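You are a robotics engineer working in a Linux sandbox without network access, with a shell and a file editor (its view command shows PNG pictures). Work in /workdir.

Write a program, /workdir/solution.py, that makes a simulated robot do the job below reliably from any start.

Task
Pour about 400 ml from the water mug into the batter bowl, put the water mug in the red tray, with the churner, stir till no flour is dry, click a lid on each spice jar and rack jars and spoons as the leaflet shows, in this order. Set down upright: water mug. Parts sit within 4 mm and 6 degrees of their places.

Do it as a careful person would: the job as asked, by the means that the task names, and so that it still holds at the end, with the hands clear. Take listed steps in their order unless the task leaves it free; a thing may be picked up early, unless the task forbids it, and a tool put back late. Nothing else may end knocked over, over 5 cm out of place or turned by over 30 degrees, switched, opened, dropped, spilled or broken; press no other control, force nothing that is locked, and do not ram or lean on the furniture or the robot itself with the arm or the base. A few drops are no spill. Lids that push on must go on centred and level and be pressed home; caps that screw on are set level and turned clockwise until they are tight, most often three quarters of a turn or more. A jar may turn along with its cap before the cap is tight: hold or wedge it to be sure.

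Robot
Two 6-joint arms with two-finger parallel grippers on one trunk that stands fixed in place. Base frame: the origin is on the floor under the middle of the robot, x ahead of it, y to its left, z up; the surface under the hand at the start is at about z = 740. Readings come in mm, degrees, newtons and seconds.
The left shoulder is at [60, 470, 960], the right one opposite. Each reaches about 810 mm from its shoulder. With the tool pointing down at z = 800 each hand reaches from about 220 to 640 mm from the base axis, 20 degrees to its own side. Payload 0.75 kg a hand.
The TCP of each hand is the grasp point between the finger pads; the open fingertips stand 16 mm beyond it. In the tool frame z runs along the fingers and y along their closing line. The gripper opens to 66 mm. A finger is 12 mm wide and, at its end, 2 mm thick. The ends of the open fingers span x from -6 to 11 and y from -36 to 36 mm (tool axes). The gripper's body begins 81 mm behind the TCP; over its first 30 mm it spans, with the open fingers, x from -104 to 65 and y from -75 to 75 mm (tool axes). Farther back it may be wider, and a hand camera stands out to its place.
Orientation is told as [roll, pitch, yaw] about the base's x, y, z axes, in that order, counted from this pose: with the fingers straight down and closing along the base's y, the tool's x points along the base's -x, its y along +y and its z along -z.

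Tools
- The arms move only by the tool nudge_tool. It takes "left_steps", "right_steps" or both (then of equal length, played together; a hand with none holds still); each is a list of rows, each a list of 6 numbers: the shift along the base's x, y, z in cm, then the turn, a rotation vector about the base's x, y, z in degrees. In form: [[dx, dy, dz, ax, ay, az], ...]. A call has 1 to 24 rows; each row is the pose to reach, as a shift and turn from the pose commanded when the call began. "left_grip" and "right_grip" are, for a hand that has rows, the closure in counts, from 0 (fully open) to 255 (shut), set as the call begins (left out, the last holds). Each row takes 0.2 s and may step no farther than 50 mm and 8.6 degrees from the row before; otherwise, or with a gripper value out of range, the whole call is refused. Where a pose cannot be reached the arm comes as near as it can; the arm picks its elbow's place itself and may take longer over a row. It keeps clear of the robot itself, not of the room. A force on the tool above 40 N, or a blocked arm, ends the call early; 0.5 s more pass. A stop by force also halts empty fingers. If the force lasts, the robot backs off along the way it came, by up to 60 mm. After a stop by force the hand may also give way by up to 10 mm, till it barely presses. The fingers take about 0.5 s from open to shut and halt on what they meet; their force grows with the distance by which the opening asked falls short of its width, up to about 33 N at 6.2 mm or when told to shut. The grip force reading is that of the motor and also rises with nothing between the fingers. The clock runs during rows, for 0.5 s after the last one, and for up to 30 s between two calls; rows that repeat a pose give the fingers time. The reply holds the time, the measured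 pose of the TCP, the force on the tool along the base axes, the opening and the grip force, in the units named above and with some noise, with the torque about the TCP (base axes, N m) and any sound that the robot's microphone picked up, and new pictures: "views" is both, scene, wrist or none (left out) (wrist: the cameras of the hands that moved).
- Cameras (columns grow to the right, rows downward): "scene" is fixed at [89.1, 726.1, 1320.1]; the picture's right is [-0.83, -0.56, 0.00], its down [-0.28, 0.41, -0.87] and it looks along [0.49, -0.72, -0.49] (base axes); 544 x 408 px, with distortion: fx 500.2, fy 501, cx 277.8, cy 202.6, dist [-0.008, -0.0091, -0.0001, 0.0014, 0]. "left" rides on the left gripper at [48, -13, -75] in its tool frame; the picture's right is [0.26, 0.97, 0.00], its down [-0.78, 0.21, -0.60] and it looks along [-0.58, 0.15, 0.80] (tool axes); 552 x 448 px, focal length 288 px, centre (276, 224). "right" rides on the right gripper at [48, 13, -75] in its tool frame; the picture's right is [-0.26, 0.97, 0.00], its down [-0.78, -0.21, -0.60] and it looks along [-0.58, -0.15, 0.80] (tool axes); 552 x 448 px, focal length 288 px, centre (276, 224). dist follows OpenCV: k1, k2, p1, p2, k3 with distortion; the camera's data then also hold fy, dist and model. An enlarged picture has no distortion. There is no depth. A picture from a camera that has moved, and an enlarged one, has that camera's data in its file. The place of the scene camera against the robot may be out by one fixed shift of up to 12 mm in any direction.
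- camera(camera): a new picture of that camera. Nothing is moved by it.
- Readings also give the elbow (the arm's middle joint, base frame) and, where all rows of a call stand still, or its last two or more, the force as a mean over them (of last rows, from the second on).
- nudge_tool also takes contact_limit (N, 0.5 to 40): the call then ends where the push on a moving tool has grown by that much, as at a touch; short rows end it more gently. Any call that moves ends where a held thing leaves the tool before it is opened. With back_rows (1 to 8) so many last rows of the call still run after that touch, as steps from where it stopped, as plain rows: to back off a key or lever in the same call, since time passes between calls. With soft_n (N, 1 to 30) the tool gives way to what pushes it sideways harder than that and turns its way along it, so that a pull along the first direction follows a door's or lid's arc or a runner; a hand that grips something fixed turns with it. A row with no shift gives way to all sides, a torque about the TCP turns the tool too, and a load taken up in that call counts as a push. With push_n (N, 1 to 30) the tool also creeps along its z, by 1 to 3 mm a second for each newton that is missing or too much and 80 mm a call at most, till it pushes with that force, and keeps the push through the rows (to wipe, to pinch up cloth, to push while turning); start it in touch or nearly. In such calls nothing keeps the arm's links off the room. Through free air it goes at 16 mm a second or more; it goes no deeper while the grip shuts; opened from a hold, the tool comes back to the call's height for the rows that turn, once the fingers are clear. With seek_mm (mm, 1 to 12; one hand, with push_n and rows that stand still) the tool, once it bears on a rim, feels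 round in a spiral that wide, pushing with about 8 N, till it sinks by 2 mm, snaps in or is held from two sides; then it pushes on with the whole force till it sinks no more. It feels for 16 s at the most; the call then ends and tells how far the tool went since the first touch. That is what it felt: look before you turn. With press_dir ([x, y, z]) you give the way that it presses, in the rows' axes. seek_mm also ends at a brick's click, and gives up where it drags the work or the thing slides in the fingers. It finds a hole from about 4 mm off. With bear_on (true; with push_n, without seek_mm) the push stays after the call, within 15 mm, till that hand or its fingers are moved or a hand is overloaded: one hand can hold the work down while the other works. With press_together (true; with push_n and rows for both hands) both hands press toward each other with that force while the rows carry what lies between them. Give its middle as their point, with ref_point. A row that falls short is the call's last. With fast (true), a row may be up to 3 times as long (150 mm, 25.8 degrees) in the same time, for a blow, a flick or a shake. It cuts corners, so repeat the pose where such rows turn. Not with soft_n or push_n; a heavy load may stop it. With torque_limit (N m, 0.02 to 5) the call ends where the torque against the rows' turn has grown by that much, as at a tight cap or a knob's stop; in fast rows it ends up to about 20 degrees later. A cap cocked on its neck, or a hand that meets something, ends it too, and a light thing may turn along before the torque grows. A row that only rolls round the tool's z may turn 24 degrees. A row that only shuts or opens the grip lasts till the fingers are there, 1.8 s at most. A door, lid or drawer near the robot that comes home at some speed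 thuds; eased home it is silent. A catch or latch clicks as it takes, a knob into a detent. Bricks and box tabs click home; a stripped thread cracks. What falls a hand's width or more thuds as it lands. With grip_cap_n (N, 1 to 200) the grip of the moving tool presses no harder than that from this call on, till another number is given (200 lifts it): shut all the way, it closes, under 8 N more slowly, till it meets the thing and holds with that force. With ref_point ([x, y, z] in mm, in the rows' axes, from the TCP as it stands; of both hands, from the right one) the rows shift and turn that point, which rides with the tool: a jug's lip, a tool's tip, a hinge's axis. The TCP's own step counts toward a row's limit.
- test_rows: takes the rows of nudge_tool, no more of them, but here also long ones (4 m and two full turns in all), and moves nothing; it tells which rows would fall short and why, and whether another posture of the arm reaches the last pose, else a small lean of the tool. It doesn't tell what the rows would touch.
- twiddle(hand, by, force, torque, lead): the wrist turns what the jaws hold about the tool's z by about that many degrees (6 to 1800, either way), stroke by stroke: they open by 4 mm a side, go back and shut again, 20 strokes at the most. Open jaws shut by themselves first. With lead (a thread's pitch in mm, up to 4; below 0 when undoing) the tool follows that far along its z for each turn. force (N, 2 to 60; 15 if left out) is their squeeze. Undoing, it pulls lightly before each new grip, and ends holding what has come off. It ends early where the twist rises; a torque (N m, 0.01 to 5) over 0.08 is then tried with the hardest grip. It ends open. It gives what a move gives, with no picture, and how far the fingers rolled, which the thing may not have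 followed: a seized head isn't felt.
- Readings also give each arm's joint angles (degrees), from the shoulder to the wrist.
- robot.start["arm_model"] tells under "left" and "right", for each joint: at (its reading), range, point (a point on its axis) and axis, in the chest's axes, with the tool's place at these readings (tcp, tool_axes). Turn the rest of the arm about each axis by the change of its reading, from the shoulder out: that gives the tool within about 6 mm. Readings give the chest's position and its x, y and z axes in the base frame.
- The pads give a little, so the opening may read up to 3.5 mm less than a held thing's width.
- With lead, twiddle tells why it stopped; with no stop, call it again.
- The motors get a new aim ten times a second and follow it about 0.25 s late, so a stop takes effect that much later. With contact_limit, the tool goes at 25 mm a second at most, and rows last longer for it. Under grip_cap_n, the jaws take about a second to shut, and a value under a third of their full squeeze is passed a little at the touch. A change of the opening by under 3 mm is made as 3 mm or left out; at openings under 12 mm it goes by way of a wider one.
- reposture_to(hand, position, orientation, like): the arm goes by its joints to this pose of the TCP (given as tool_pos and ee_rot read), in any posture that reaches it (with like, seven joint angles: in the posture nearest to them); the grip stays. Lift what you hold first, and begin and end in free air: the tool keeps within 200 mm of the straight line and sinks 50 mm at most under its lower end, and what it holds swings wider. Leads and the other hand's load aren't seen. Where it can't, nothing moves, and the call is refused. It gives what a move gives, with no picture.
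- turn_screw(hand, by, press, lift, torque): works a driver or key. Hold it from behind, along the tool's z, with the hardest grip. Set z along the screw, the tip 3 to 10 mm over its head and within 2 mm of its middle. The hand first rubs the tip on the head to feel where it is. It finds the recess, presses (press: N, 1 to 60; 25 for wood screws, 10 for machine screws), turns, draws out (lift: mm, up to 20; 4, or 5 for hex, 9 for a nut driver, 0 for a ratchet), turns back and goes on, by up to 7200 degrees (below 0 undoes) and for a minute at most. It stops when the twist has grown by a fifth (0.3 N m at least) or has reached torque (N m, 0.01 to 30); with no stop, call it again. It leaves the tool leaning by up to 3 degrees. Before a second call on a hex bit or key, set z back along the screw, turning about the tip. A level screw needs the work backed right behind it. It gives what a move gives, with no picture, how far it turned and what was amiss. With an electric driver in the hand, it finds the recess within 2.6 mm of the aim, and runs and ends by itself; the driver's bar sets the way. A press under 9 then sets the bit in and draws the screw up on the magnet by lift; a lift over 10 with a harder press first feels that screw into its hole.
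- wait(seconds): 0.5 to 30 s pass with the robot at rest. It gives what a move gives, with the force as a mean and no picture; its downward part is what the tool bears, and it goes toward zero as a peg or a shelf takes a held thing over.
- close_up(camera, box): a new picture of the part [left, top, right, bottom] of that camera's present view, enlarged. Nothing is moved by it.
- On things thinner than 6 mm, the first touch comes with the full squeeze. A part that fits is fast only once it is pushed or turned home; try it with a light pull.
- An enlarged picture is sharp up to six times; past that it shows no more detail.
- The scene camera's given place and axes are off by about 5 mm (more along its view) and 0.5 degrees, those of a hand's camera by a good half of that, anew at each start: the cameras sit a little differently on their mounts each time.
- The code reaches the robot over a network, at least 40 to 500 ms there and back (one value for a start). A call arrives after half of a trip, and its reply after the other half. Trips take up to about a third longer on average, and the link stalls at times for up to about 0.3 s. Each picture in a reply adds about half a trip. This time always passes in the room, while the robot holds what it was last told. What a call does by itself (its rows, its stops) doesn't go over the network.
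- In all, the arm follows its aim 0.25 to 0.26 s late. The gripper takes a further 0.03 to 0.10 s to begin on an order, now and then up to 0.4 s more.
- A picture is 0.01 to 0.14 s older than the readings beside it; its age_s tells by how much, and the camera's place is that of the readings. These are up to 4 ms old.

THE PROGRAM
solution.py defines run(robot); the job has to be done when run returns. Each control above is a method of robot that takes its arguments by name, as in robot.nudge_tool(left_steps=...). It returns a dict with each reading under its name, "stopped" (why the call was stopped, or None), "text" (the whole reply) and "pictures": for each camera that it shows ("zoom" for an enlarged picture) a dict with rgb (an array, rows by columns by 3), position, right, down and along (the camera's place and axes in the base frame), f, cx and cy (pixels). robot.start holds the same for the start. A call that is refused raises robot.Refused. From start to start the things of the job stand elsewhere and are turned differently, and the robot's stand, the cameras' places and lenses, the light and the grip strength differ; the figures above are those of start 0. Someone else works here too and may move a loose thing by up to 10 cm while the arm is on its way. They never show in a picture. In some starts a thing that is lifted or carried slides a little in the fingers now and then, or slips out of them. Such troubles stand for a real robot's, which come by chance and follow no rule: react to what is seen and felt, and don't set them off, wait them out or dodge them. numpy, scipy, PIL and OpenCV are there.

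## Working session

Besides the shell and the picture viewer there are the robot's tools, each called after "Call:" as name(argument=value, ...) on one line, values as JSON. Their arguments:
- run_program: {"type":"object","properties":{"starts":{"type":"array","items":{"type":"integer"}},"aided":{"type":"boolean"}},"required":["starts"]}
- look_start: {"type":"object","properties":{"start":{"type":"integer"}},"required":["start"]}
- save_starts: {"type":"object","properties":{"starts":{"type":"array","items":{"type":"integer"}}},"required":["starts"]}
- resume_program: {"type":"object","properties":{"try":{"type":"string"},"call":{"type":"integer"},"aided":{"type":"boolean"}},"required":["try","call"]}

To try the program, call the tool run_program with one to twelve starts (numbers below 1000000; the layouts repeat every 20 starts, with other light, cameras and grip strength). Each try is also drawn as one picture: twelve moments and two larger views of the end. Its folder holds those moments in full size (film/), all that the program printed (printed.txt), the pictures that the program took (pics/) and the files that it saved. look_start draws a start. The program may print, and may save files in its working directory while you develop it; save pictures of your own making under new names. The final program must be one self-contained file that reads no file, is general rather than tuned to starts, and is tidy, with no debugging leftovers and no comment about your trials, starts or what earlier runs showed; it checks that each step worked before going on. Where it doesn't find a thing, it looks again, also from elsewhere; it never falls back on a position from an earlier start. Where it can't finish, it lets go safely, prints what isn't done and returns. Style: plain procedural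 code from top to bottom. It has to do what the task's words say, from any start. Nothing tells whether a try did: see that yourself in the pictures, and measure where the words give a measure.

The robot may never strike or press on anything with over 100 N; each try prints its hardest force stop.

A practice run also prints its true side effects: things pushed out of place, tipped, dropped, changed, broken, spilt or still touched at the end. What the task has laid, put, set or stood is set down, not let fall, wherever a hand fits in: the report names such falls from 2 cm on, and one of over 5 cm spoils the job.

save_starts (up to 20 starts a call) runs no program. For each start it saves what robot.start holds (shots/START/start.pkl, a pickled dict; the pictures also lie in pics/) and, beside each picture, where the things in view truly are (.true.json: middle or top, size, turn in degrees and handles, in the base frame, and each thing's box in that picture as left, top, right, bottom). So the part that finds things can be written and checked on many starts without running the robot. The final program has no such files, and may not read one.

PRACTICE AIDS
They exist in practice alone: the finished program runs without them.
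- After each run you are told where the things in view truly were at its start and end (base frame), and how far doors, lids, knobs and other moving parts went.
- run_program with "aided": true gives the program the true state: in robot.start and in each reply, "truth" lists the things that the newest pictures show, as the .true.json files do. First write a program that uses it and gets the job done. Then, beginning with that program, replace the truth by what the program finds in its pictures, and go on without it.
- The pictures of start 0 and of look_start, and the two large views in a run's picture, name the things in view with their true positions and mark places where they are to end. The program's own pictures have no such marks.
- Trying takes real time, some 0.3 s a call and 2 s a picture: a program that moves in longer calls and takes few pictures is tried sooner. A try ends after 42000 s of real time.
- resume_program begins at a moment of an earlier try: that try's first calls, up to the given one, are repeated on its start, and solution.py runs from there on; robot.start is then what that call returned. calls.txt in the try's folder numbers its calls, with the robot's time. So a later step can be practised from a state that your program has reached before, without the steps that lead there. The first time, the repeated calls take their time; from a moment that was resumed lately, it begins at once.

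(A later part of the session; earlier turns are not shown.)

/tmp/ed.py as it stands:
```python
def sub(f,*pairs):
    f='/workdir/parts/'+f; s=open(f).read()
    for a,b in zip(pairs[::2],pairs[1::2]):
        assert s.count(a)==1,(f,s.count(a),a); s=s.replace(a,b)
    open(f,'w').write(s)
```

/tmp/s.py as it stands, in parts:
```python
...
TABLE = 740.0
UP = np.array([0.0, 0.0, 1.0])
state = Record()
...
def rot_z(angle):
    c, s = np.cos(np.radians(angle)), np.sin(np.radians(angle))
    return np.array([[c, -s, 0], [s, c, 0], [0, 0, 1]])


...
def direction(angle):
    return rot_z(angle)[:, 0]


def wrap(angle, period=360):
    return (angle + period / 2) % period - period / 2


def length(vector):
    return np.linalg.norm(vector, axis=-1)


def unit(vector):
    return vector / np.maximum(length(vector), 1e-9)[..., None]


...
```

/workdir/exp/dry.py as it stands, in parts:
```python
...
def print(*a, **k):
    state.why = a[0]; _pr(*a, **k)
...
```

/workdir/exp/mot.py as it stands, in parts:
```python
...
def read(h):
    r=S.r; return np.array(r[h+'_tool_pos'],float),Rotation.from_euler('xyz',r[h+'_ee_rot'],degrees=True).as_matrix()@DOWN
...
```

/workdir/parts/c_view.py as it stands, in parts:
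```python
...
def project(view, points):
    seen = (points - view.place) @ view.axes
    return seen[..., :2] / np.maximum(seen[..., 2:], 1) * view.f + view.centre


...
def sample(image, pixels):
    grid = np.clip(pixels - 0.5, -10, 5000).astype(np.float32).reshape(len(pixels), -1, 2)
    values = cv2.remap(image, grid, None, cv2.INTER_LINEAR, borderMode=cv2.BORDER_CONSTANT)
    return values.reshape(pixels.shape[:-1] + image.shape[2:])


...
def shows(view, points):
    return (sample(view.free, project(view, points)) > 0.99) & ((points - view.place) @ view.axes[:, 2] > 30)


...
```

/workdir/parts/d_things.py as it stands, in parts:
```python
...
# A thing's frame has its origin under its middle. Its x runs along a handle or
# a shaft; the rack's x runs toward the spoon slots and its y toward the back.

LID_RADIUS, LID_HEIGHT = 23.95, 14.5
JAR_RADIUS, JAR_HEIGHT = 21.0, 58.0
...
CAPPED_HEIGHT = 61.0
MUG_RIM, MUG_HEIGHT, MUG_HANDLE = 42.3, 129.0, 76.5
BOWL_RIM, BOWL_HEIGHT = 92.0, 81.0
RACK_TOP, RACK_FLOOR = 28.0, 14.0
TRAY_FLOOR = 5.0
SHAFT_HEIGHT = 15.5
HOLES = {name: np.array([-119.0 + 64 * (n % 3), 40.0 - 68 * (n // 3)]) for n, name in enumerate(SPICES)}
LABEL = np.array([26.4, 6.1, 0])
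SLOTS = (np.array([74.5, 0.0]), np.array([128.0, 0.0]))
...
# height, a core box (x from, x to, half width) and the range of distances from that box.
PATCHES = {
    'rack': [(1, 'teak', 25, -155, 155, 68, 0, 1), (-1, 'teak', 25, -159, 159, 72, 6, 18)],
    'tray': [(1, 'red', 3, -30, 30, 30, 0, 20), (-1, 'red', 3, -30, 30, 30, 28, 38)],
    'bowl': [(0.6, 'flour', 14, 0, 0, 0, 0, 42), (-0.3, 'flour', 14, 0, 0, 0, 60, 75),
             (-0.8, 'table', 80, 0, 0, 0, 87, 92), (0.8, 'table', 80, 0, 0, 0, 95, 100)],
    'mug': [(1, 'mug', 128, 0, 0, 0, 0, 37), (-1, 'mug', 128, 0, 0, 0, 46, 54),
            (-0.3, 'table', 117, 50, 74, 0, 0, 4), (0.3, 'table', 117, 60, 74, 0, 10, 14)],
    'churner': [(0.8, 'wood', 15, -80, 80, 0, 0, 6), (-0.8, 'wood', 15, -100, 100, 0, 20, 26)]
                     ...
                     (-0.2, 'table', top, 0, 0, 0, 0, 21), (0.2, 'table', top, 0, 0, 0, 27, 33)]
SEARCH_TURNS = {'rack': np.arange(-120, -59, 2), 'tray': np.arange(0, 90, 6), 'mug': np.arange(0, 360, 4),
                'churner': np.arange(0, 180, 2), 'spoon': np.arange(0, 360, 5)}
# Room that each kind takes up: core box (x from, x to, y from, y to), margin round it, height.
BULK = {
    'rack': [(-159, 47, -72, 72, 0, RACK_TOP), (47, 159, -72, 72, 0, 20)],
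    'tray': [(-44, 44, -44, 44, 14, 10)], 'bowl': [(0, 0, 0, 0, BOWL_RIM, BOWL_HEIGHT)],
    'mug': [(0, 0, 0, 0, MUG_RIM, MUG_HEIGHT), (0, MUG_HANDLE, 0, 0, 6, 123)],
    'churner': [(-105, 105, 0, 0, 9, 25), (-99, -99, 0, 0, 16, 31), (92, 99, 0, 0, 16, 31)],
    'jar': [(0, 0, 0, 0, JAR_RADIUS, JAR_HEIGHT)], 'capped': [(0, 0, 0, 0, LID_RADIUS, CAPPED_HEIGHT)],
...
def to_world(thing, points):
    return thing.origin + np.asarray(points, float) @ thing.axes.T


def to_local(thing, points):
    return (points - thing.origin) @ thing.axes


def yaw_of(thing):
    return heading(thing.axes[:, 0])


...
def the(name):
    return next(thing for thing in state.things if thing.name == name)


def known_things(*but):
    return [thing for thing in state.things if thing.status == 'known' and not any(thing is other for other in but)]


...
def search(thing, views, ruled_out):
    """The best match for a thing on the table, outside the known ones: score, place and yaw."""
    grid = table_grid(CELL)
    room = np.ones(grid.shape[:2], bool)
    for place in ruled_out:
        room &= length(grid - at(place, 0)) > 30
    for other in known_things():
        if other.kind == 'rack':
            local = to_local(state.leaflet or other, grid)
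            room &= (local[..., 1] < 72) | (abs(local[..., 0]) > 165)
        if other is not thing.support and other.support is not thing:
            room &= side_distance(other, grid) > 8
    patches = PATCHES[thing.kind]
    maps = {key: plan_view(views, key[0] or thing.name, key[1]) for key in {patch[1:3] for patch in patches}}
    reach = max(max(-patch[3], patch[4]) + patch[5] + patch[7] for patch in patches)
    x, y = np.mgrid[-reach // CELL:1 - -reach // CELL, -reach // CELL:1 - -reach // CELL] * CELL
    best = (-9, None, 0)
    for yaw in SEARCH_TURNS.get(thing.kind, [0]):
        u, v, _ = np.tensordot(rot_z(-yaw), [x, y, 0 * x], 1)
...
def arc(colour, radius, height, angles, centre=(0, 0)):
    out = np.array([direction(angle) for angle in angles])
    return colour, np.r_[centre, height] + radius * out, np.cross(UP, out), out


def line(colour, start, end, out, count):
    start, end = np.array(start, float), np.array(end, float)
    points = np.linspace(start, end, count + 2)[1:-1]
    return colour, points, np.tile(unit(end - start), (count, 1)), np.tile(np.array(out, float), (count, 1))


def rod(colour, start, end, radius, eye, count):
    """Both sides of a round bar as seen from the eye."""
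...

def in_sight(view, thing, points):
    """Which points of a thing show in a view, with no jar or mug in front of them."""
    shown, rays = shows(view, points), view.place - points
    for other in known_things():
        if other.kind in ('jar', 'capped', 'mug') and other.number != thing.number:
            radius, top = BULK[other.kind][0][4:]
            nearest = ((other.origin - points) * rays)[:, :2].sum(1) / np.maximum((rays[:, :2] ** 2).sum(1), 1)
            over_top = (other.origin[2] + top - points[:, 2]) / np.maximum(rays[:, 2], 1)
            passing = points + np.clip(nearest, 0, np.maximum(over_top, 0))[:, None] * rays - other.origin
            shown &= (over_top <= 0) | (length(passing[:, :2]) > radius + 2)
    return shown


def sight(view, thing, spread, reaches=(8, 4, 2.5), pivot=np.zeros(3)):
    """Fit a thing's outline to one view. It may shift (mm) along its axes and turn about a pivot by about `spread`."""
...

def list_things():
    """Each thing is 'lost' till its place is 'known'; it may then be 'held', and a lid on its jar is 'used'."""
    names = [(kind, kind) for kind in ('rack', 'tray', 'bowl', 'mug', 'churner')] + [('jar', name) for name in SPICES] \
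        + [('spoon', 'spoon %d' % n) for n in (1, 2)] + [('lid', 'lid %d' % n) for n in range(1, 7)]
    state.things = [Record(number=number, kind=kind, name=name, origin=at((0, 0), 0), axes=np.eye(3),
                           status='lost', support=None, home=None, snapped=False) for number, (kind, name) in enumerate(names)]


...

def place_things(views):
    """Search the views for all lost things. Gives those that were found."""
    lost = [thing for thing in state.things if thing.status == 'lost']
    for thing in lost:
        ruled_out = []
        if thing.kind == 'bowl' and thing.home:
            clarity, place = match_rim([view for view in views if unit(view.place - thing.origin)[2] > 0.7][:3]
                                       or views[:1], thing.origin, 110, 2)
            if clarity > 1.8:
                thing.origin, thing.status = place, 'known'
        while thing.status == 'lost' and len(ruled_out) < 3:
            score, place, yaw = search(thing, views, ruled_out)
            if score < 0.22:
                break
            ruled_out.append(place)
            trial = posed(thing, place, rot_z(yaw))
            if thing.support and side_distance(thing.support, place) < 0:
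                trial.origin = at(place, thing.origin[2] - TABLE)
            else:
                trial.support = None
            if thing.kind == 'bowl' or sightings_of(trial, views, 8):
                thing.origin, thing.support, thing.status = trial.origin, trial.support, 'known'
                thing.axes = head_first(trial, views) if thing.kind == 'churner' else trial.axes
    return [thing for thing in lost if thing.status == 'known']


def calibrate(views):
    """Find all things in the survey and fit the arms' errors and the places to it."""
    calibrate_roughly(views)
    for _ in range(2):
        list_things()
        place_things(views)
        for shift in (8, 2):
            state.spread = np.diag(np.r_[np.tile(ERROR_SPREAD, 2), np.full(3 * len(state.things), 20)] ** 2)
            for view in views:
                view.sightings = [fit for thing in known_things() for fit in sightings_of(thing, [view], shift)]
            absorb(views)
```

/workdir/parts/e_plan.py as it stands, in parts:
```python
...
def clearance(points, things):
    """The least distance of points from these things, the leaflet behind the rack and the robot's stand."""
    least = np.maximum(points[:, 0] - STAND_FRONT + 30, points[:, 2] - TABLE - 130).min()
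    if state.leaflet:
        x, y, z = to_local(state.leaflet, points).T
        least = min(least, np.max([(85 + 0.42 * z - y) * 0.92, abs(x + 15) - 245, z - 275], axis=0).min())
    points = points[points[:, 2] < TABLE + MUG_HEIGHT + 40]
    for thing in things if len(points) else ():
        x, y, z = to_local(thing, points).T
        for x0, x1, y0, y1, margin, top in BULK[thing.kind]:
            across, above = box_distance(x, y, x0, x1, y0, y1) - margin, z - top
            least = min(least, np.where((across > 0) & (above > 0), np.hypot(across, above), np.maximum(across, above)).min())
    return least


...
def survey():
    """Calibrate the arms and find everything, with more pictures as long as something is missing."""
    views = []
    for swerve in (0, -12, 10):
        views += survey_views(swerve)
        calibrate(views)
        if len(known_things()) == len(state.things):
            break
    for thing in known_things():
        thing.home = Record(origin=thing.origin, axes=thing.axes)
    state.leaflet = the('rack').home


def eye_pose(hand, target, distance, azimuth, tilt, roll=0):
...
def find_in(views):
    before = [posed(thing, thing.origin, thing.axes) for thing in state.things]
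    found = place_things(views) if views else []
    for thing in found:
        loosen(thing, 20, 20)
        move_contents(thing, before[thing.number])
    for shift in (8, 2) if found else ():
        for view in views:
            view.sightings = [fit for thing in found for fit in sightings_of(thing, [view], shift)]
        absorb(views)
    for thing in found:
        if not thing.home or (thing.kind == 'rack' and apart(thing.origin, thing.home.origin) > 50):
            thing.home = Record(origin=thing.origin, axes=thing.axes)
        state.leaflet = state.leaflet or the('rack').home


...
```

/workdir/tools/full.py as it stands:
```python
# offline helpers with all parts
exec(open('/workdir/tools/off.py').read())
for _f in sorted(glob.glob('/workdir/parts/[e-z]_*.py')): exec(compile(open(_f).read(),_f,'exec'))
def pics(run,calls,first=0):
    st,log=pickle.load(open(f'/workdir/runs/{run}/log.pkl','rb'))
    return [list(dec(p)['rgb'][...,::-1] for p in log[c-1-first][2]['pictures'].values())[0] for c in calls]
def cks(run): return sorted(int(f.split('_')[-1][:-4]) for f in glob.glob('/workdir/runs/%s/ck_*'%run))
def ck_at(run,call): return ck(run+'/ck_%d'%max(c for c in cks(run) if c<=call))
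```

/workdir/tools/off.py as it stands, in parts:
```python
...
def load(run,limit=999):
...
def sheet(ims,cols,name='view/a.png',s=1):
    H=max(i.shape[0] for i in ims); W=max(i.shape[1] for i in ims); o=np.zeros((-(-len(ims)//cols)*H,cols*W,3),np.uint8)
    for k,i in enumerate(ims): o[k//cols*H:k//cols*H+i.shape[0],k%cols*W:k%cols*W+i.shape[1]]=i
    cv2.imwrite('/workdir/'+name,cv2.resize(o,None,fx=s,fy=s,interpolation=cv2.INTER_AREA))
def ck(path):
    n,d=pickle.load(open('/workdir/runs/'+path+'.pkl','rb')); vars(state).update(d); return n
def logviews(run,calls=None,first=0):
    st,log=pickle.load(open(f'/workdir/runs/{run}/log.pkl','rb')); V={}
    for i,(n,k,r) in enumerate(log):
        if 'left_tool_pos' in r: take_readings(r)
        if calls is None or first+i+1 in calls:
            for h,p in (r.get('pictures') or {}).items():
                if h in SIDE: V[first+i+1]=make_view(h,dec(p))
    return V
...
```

View /workdir/runs/021_start37/film.png

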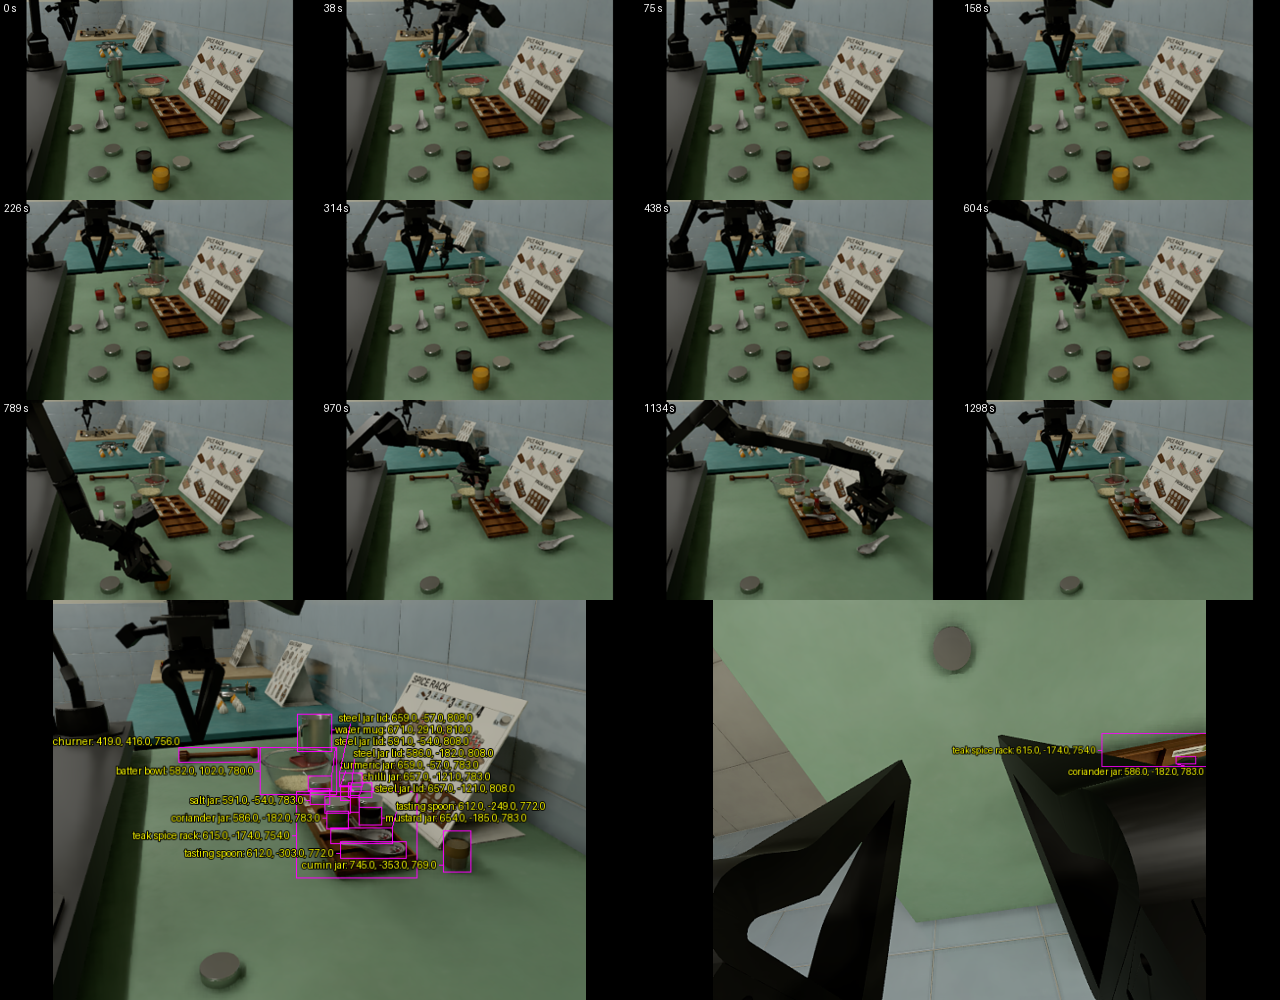

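```bash
cd /workdir; ls shots/0 shots/0/pics; cat tools/lay.py | head -20; cat > /tmp/b.py <<'E'
exec(open('/workdir/tools/full.py').read())
# plan views at table height, in the rack's frame, from the survey views
ims=[]
for s in range(30,40):
    run='021_start%d'%s
    n=ck(run+'/ck_%d'%cks(run)[1]); E={h:a.errors.copy() for h,a in state.arms.items()}
    V=logviews(run,range(1,n+1)); rack=the('rack')
    x,y=np.meshgrid(np.arange(-330,330,2.),np.arange(330,-100,-2.)); P=to_world(rack,np.stack([x,y,0*x],-1))
    acc=[]
    for v in V.values():
        px=project(v,P); ok=shows(v,P); c=sample(v.rgb,px); c[~ok]=np.nan; acc.append(c)
    im=np.nan_to_num(np.nanmedian(np.array(acc),0)).astype(np.uint8)[...,::-1].copy()
    for gx in range(-300,301,100): cv2.line(im,((gx+330)//2,0),((gx+330)//2,215),(0,0,255),1)
    for gy in (100,200): cv2.line(im,(0,(330-gy)//2),(330,(330-gy)//2),(0,0,255),1)
    ims.append(im); print(s,rack.origin,yaw_of(rack))
sheet(ims,4,s=1.3)
E
python /tmp/b.py 2>&1 | grep -v -i warn
```

```text
shots/0:
pics
start.pkl

shots/0/pics:
000_left.json
000_left.png
000_left.true.json
000_right.json
000_right.png
000_right.true.json
000_scene.json
000_scene.png
000_scene.true.json
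exec(open('/workdir/tools/off.py').read())
def layout(s):
    T={}
    for f in glob.glob('/workdir/shots/%d/pics/*.true.json'%s):
        for t in json.load(open(f))['things']: T[(t['name'],tuple(t.get('centre',t.get('top'))))]=t
    return list(T.values())
def named(T,w): return [t for t in T if w in t['name']]
state.arms={h:Record(errors=np.zeros(17),gap=30,load=None) for h in SIDE}
30 [ 620.61 -235.38  740.  ] -88.39624163719306
31 [628.76 -93.94 740.  ] -89.85876650121044
32 [ 648.29 -130.11  740.  ] -90.53826391826392
33 [ 649.77 -153.61  740.  ] -87.40762586459277
34 [ 626.46 -202.41  740.  ] -90.44401927957398
35 [602.99 -73.31 740.  ] -92.22759498097898
36 [ 638.65 -293.02  740.  ] -97.30152071219
37 [ 619.67 -179.09  740.  ] -92.5078711213448
38 [ 646.6  -185.83  740.  ] -86.17943547767243
39 [ 697.22 -175.26  740.  ] -84.01575935508434
```

View /workdir/view/a.png

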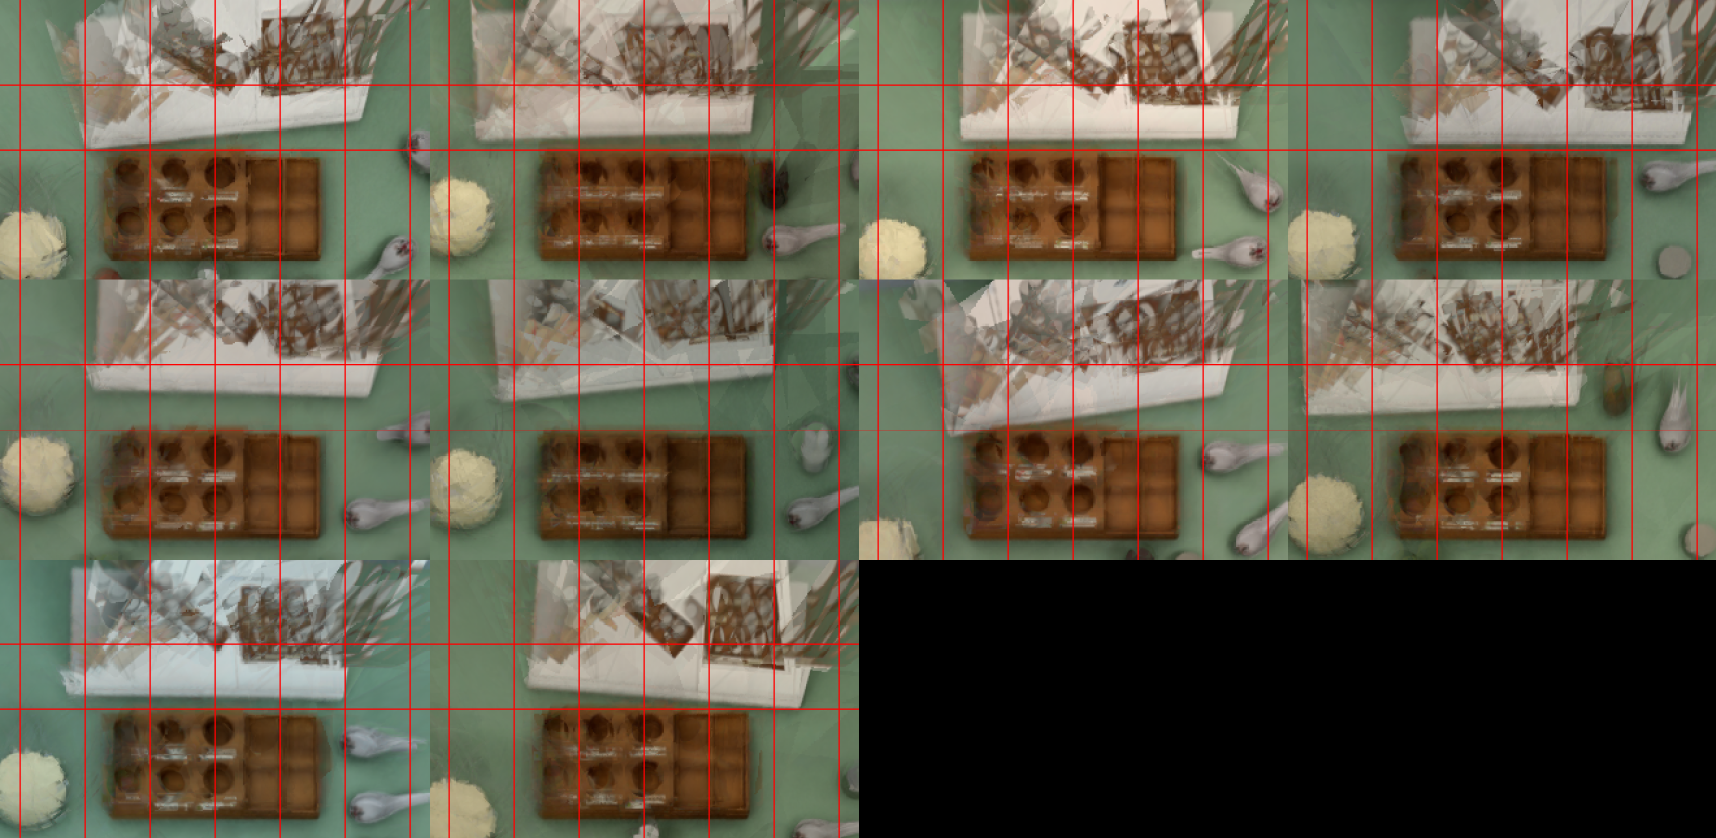

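```bash
cd /workdir
cp -r parts old6; cat tools/ed.py; grep -n leaflet parts/*.py; grep -h 'GRIP lid' runs/0{18,20,21}*/dbg.txt | awk '{print $6}' | sort | uniq -c
cat > /tmp/e1.py <<'E'
exec(open('/workdir/tools/ed.py').read())
sub('d_things.py',
"""PATCHES = {
""","""PATCHES = {
    'leaflet': [(1, 'china', 2, 2, 16, LEAFLET_HALF, 0, 1), (-1, 'china', 2, -14, -3, LEAFLET_HALF, 0, 1)],
""",
"""SHAFT_HEIGHT = 15.5
""","""SHAFT_HEIGHT = 15.5
LEAFLET_HALF, LEAFLET_HEIGHT, LEAFLET_LEAN = 215.0, 275.0, 0.42
""",
"""# a shaft; the rack's x runs toward the spoon slots and its y toward the back.
""","""# a shaft; the rack's x runs toward the spoon slots and its y toward the back.
# The leaflet's origin is at the middle of its front edge, with x toward the back.
""",
"""SEARCH_TURNS = {'rack': np.arange(-120, -59, 2), 'tray': np.arange(0, 90, 6), 'mug': np.arange(0, 360, 4),
                'churner': np.arange(0, 180, 2), 'spoon': np.arange(0, 360, 5)}""",
"""SEARCH_TURNS = {'leaflet': np.arange(-24, 25, 1.5), 'rack': np.arange(-120, -59, 2), 'tray': np.arange(0, 90, 6),
                'mug': np.arange(0, 360, 4), 'churner': np.arange(0, 180, 2), 'spoon': np.arange(0, 360, 5)}""",
"""    for other in known_things():
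        if other.kind == 'rack':
            local = to_local(state.leaflet or other, grid)
            room &= (local[..., 1] < 72) | (abs(local[..., 0]) > 165)
        if other is not""","""    if state.leaflet:
        local = to_local(state.leaflet, grid)
        room &= (local[..., 0] < -10) | (abs(local[..., 1]) > LEAFLET_HALF + 10)
    for other in known_things():
        if other is not""",
"""        list_things()
        place_things(views)
""","""        list_things()
        find_leaflet(views)
        place_things(views)
""",
"""def calibrate(views):""","""def find_leaflet(views):
    state.leaflet = None
    score, place, yaw = search(Record(kind='leaflet', support=None), views, [])
    if score > 0.3:
        state.leaflet = Record(origin=place, axes=rot_z(yaw))


def calibrate(views):""")
sub('e_plan.py',
"""        least = min(least, np.max([(85 + 0.42 * z - y) * 0.92, abs(x + 15) - 245, z - 275], axis=0).min())""",
"""        least = min(least, np.max([(LEAFLET_LEAN * z - x - 4) * 0.92, abs(y) - LEAFLET_HALF - 3, z - LEAFLET_HEIGHT], axis=0).min())""",
"""        if len(known_things()) == len(state.things):""","""        if state.leaflet and len(known_things()) == len(state.things):""",
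"""    state.leaflet = the('rack').home

""","""
""",
"""        state.leaflet = state.leaflet or the('rack').home
""","")
E
python /tmp/e1.py; cat > /tmp/b.py <<'E'
exec(open('/workdir/tools/full.py').read())
ims=[]
for run in ['021_start%d'%s for s in range(30,40)]+['020_start%d'%s for s in (1,2,3,4,5,7,8,9)]:
    if len(cks(run))<2: print(run,cks(run)); continue
    n=ck(run+'/ck_%d'%cks(run)[1]); 
    V=logviews(run,range(1,n+1)); rack=the('rack'); T=state.things; state.things=[]; state.leaflet=None
    t=time.time(); r=search(Record(kind='leaflet', support=None), list(V.values()), []); find_leaflet(list(V.values())); L=state.leaflet; state.things=T
    print(run,r,'%.1fs'%(time.time()-t))
    y,x=np.meshgrid(np.arange(280,-280,-2.),np.arange(80,-60,-2.)); P=to_world(L,np.stack([x,y,0*x],-1))
    acc=[]
    for v in V.values():
        px=project(v,P); ok=shows(v,P); c=sample(v.rgb,px); c[~ok]=np.nan; acc.append(c)
    im=np.nan_to_num(np.nanmedian(np.array(acc),0)).astype(np.uint8)[...,::-1].copy()
    cv2.rectangle(im,((280-215)//2,0),((280+215)//2,40),(0,0,255),1)
    ims.append(im)
sheet(ims,4,s=1.3)
E
python /tmp/b.py 2>&1 | grep -v -i warn
```

```text
def sub(f,*pairs):
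    f='/workdir/parts/'+f; s=open(f).read()
    for a,b in zip(pairs[::2],pairs[1::2]):
        assert s.count(a)==1,(f,s.count(a),a); s=s.replace(a,b)
    open(f,'w').write(s)
parts/d_things.py:128:            local = to_local(state.leaflet or other, grid)
parts/e_plan.py:26:    """The least distance of points from these things, the leaflet behind the rack and the robot's stand."""
parts/e_plan.py:28:    if state.leaflet:
parts/e_plan.py:29:        x, y, z = to_local(state.leaflet, points).T
parts/e_plan.py:173:    state.leaflet = the('rack').home
parts/e_plan.py:217:        state.leaflet = state.leaflet or the('rack').home
parts/i_run.py:51:    state.leaflet, state.water, state.pours, state.troubled, state.undone = None, None, 0, False, []
     37 tilt0
      4 tilt10
      4 tilt20
      1 tilt35
021_start30 (np.float64(0.7776310641058919), array([ 742.5, -247.5,  740. ]), np.float64(7.5)) 0.9s
021_start31 (np.float64(0.752206092355312), array([747.5, -45. , 740. ]), np.float64(1.5)) 0.9s
021_start32 (np.float64(0.7800978290821349), array([ 762.5, -167.5,  740. ]), np.float64(0.0)) 0.8s
021_start33 (np.float64(0.7806920170408406), array([ 760. , -212.5,  740. ]), np.float64(3.0)) 0.9s
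021_start34 (np.float64(0.7049711415439445), array([ 780., -225.,  740.]), np.float64(-1.5)) 0.9s
021_start35 (np.float64(0.7082559725023754), array([765. , -67.5, 740. ]), np.float64(3.0)) 0.9s
021_start36 (np.float64(0.7256551677092024), array([ 755. , -327.5,  740. ]), np.float64(1.5)) 0.8s
021_start37 (np.float64(0.7114109952149023), array([750. , -87.5, 740. ]), np.float64(0.0)) 0.9s
021_start38 (np.float64(0.6815740062379414), array([ 762.5, -162.5,  740. ]), np.float64(3.0)) 0.8s
021_start39 (np.float64(0.7514125570399514), array([ 815., -190.,  740.]), np.float64(1.5)) 0.8s
020_start1 (np.float64(0.7451191733708424), array([ 775., -205.,  740.]), np.float64(0.0)) 0.8s
020_start2 (np.float64(0.7416896254470579), array([ 827.5, -212.5,  740. ]), np.float64(1.5)) 0.8s
020_start3 (np.float64(0.6980465375089402), array([ 775. , -132.5,  740. ]), np.float64(0.0)) 0.9s
020_start4 (np.float64(0.7208369392093122), array([ 775. , -222.5,  740. ]), np.float64(0.0)) 0.9s
020_start5 (np.float64(0.7672000525759161), array([ 757.5, -287.5,  740. ]), np.float64(-1.5)) 0.8s
020_start7 (np.float64(0.7117763377511684), array([ 747.5, -180. ,  740. ]), np.float64(-6.0)) 0.9s
020_start8 (np.float64(0.7399578918982348), array([ 760., -140.,  740.]), np.float64(4.5)) 0.9s
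020_start9 (np.float64(0.7477244886465912), array([ 750., -135.,  740.]), np.float64(1.5)) 0.9s
```

View /workdir/view/a.png

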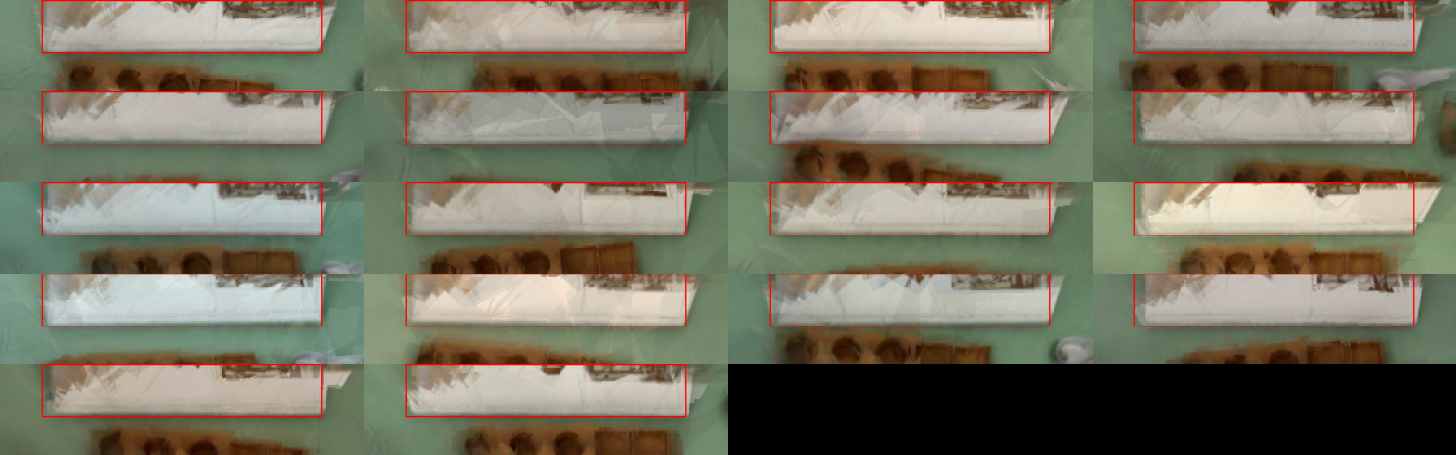

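```bash
cd /workdir; cat > /tmp/b.py <<'E'
exec(open('/workdir/tools/full.py').read())
def handle_scores(mug, views, top, reach):
    yaws = np.arange(0, 360, 3)
    bar = np.array([(50, top), (56, top), (62, top - 1), (reach - 4, top - 5), (reach, top - 14), (reach, 85), (reach, 72), (reach, 59)], float)
    outs = np.array([direction(yaw) for yaw in yaws])[:, None]
    points = mug.origin + bar[:, :1] * outs + bar[:, 1:] * UP
    tangents = np.gradient(points, axis=1)
    total, count = 0, 12
    for view in views:
        if unit(view.place - mug.origin)[2] < 0.5: continue
        aside = 10 * unit(np.cross(tangents, points - view.place))
        middle, left, right = (sample(view.colour, project(view, points + k * aside)) * [3, 3, 1] for k in (0, 1, -1))
        ridge = np.minimum(np.minimum(length(middle - left), length(middle - right)), 0.6) - 0.5 * np.minimum(length(left - right), 0.6)
        rays = view.place - points
        nearest = ((mug.origin - points) * rays)[..., :2].sum(-1) / (rays[..., :2] ** 2).sum(-1)
        passing = points + np.clip(nearest, 0, (MUG_HEIGHT + TABLE - points[..., 2]) / rays[..., 2])[..., None] * rays - mug.origin
        shown = shows(view, points + aside) & shows(view, points - aside) & (length(passing[..., :2]) > MUG_RIM + 3)
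        total, count = total + (ridge * shown).sum(1), count + shown.sum(1)
    return yaws, total / count
import os
data=[]
for run in ['021_start%d'%s for s in range(30,40)]+['020_start%d'%s for s in (1,2,3,4,5,7,8,9)]:
    n=ck(run+'/ck_%d'%cks(run)[1]); V=logviews(run,range(1,n+1)); mug=the('mug')
    ty=[t['yaw'] for f in glob.glob('shots/%d/pics/*.true.json'%(int(run.split('start')[1])%20)) for t in json.load(open(f))['things'] if 'mug' in t['name']]
    out=[]
    for top,reach in ((117,76.5),(113,73),(110,71)):
        y,s=handle_scores(mug,list(V.values()),top,reach); b=y[s.argmax()]; second=s[abs(wrap(y-b))>25].max()
        out.append('%4d %.2f %.2f'%(wrap(b-ty[0]) if ty else b,s.max(),second))
    print(run,'old %4d'%wrap(yaw_of(mug)-ty[0]) if ty else None,*out,sep=' | ')
E
python /tmp/b.py 2>&1 | grep -v -i warn
```

```text
021_start30 | old   -1 |    0 0.24 0.03 |    0 0.28 0.04 |    0 0.28 0.03
021_start31 | old  -56 |    0 0.22 0.09 |    0 0.33 0.07 |    0 0.34 0.08
021_start32 | old  151 |    2 0.12 0.09 |    2 0.19 0.06 |    2 0.17 0.05
021_start33 | old    5 |    3 0.21 0.02 |    0 0.36 0.02 |    3 0.35 0.02
021_start34 | old   -2 |    0 0.22 0.03 |    0 0.28 0.02 |    0 0.25 0.03
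021_start35 | old    0 |    5 0.23 0.08 |    2 0.27 0.08 |   -1 0.25 0.08
021_start36 | old    1 |   -2 0.22 0.02 |    1 0.24 0.03 |   -5 0.22 0.04
021_start37 | old  170 |    0 0.20 0.04 |    3 0.21 0.03 |    0 0.20 0.01
021_start38 | old    0 |    1 0.19 0.04 |    1 0.21 0.03 |    1 0.18 0.01
021_start39 | old    0 |    0 0.21 0.03 |    0 0.23 0.04 |    3 0.22 0.04
020_start1 | old    0 |   -1 0.21 0.04 |   -1 0.24 0.04 |   -1 0.23 0.04
020_start2 | old    1 |    1 0.26 0.03 |    1 0.30 0.03 |    1 0.24 0.03
020_start3 | old   -1 |   -1 0.24 0.04 |   -1 0.31 0.04 |    2 0.25 0.03
020_start4 | old    2 |    1 0.28 0.02 |    1 0.31 0.02 |   -2 0.31 0.02
020_start5 | old   -2 |    0 0.24 0.03 |    0 0.26 0.04 |    0 0.24 0.02
020_start7 | old  146 |   -3 0.10 0.02 |    3 0.15 0.01 |    3 0.14 0.01
020_start8 | old    0 |   -1 0.22 0.04 |    2 0.29 0.03 |    2 0.26 0.03
020_start9 | old    0 |    1 0.22 0.05 |    1 0.31 0.04 |    1 0.31 0.03
```

```bash
cd /workdir; cat > /tmp/e1.py <<'E'
exec(open('/workdir/tools/ed.py').read())
sub('d_things.py',
"""MUG_RIM, MUG_HEIGHT, MUG_HANDLE = 42.3, 129.0, 76.5
""","""MUG_RIM, MUG_HEIGHT = 42.3, 129.0
MUG_HANDLE = np.array([(50.0, 113), (56, 113), (62, 112), (69, 108), (73, 99), (73, 85), (73, 72), (73, 59)])  # x and height
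""",
"""(-1, 'mug', 128, 0, 0, 0, 46, 54),
            (-0.3, 'table', 117, 50, 74, 0, 0, 4), (0.3, 'table', 117, 60, 74, 0, 10, 14)],""","""(-1, 'mug', 128, 0, 0, 0, 46, 54)],""",
"""                'mug': np.arange(0, 360, 4), 'churner'""","""                'churner'""",
"""(0, MUG_HANDLE, 0, 0, 6, 123)""","""(0, 76, 0, 0, 6, 121)""",
"""        return [arc('rim', MUG_RIM, MUG_HEIGHT, np.arange(20, 341, 8))] \\
            + rod(None, (48, 0, 117), (66, 0, 117), 5.5, eye, 4) + rod(None, (MUG_HANDLE, 0, 55), (MUG_HANDLE, 0, 103), 5.5, eye, 4)""",
"""        return [arc('rim', MUG_RIM, MUG_HEIGHT, np.arange(20, 341, 8))] + rod(None, (48, 0, 113), (68, 0, 112), 5.5, eye, 4)""",
'''def in_sight(view, thing, points):
    """Which points of a thing show in a view, with no jar or mug in front of them."""
    shown, rays = shows(view, points), view.place - points
    for other in known_things():
        if other.kind in ('jar', 'capped', 'mug') and other.number != thing.number:
            radius, top = BULK[other.kind][0][4:]
            nearest = ((other.origin - points) * rays)[:, :2].sum(1) / np.maximum((rays[:, :2] ** 2).sum(1), 1)
            over_top = (other.origin[2] + top - points[:, 2]) / np.maximum(rays[:, 2], 1)
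            passing = points + np.clip(nearest, 0, np.maximum(over_top, 0))[:, None] * rays - other.origin
            shown &= (over_top <= 0) | (length(passing[:, :2]) > radius + 2)
    return shown
''','''def shows_past(view, vessel, points):
    """Which points a jar or the mug leaves in sight."""
    radius, top = BULK[vessel.kind][0][4:]
    rays = view.place - points
    nearest = ((vessel.origin - points) * rays)[..., :2].sum(-1) / np.maximum((rays[..., :2] ** 2).sum(-1), 1)
    over_top = (vessel.origin[2] + top - points[..., 2]) / np.maximum(rays[..., 2], 1)
    passing = points + np.clip(nearest, 0, np.maximum(over_top, 0))[..., None] * rays - vessel.origin
    return (over_top <= 0) | (length(passing[..., :2]) > radius + 2)


def in_sight(view, thing, points):
    """Which points of a thing show in a view, with no jar or mug in front of them."""
    shown = shows(view, points)
    for other in known_things():
        if other.kind in ('jar', 'capped', 'mug') and other.number != thing.number:
            shown &= shows_past(view, other, points)
    return shown
''',
'''def place_things(views):''','''def handle_first(mug, views):
    """The mug's axes with x toward its handle: a bar that differs from what lies on both its sides."""
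    yaws = np.arange(0, 360, 3)
    points = mug.origin + MUG_HANDLE[:, :1] * np.array([direction(yaw) for yaw in yaws])[:, None] + MUG_HANDLE[:, 1:] * UP
    total, count = np.zeros(len(yaws)), 12
    for view in views:
        if unit(view.place - mug.origin)[2] > 0.5:
            aside = 10 * unit(np.cross(np.gradient(points, axis=1), points - view.place))
            bar, left, right = (sample(view.colour, project(view, points + k * aside)) * [3, 3, 1] for k in (0, 1, -1))
            to_left, to_right, between = np.minimum(length(np.array([bar - left, bar - right, left - right])), 0.6)
            shown = shows(view, points + aside) & shows(view, points - aside) & shows_past(view, mug, points)
            total, count = total + ((np.minimum(to_left, to_right) - between / 2) * shown).sum(1), count + shown.sum(1)
    return rot_z(yaws[(total / count).argmax()])


def place_things(views):''',
"""                trial.support = None
""","""                trial.support = None
            if thing.kind == 'mug':
                trial.axes = handle_first(trial, views)
""")
E
python /tmp/e1.py; cat > /tmp/b.py <<'E'
exec(open('/workdir/tools/full.py').read())
for run in ['021_start%d'%s for s in (31,32,37,39)]+['020_start%d'%s for s in (7,)]:
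    n=ck(run+'/ck_%d'%cks(run)[1]); old={t.name:t for t in state.things}
    for a in state.arms.values(): a.errors=np.zeros(17)
    V=logviews(run,range(1,n+1)); t=time.time(); calibrate(list(V.values())); mug=the('mug')
    ty=[t['yaw'] for f in glob.glob('shots/%d/pics/*.true.json'%(int(run.split('start')[1])%20)) for t in json.load(open(f))['things'] if 'mug' in t['name']]
    print(run,len(known_things()),'%.1f'%wrap(yaw_of(mug)-ty[0]),mug.origin-old['mug'].origin, the('tray').origin-old['tray'].origin,'%.0fs'%(time.time()-t),[ '%.2f'%f.match for v in V.values() for f in v.sightings if f.thing.kind=='mug'])
E
python /tmp/b.py 2>&1 | grep -v -i warn
```

```text
021_start31 19 0.3 [0.12 0.23 0.  ] [-2.5  -0.86  0.  ] 33s ['0.86', '0.90']
021_start32 19 4.8 [0.07 0.12 0.  ] [-3.5  -1.65  0.  ] 32s ['1.00', '0.82', '0.98']
021_start37 19 2.3 [-0.28  0.29  0.  ] [-2.75  0.23  0.  ] 31s ['0.84', '0.83', '0.87', '0.90', '0.84']
021_start39 19 1.6 [-0.3  -0.22  0.  ] [-3.95  0.69  0.  ] 34s ['1.00', '0.96', '1.00', '0.73', '0.86']
020_start7 19 -0.0 [0.81 1.03 0.  ] [-3.13  0.58  0.  ] 35s ['0.76', '0.96', '0.94']
```

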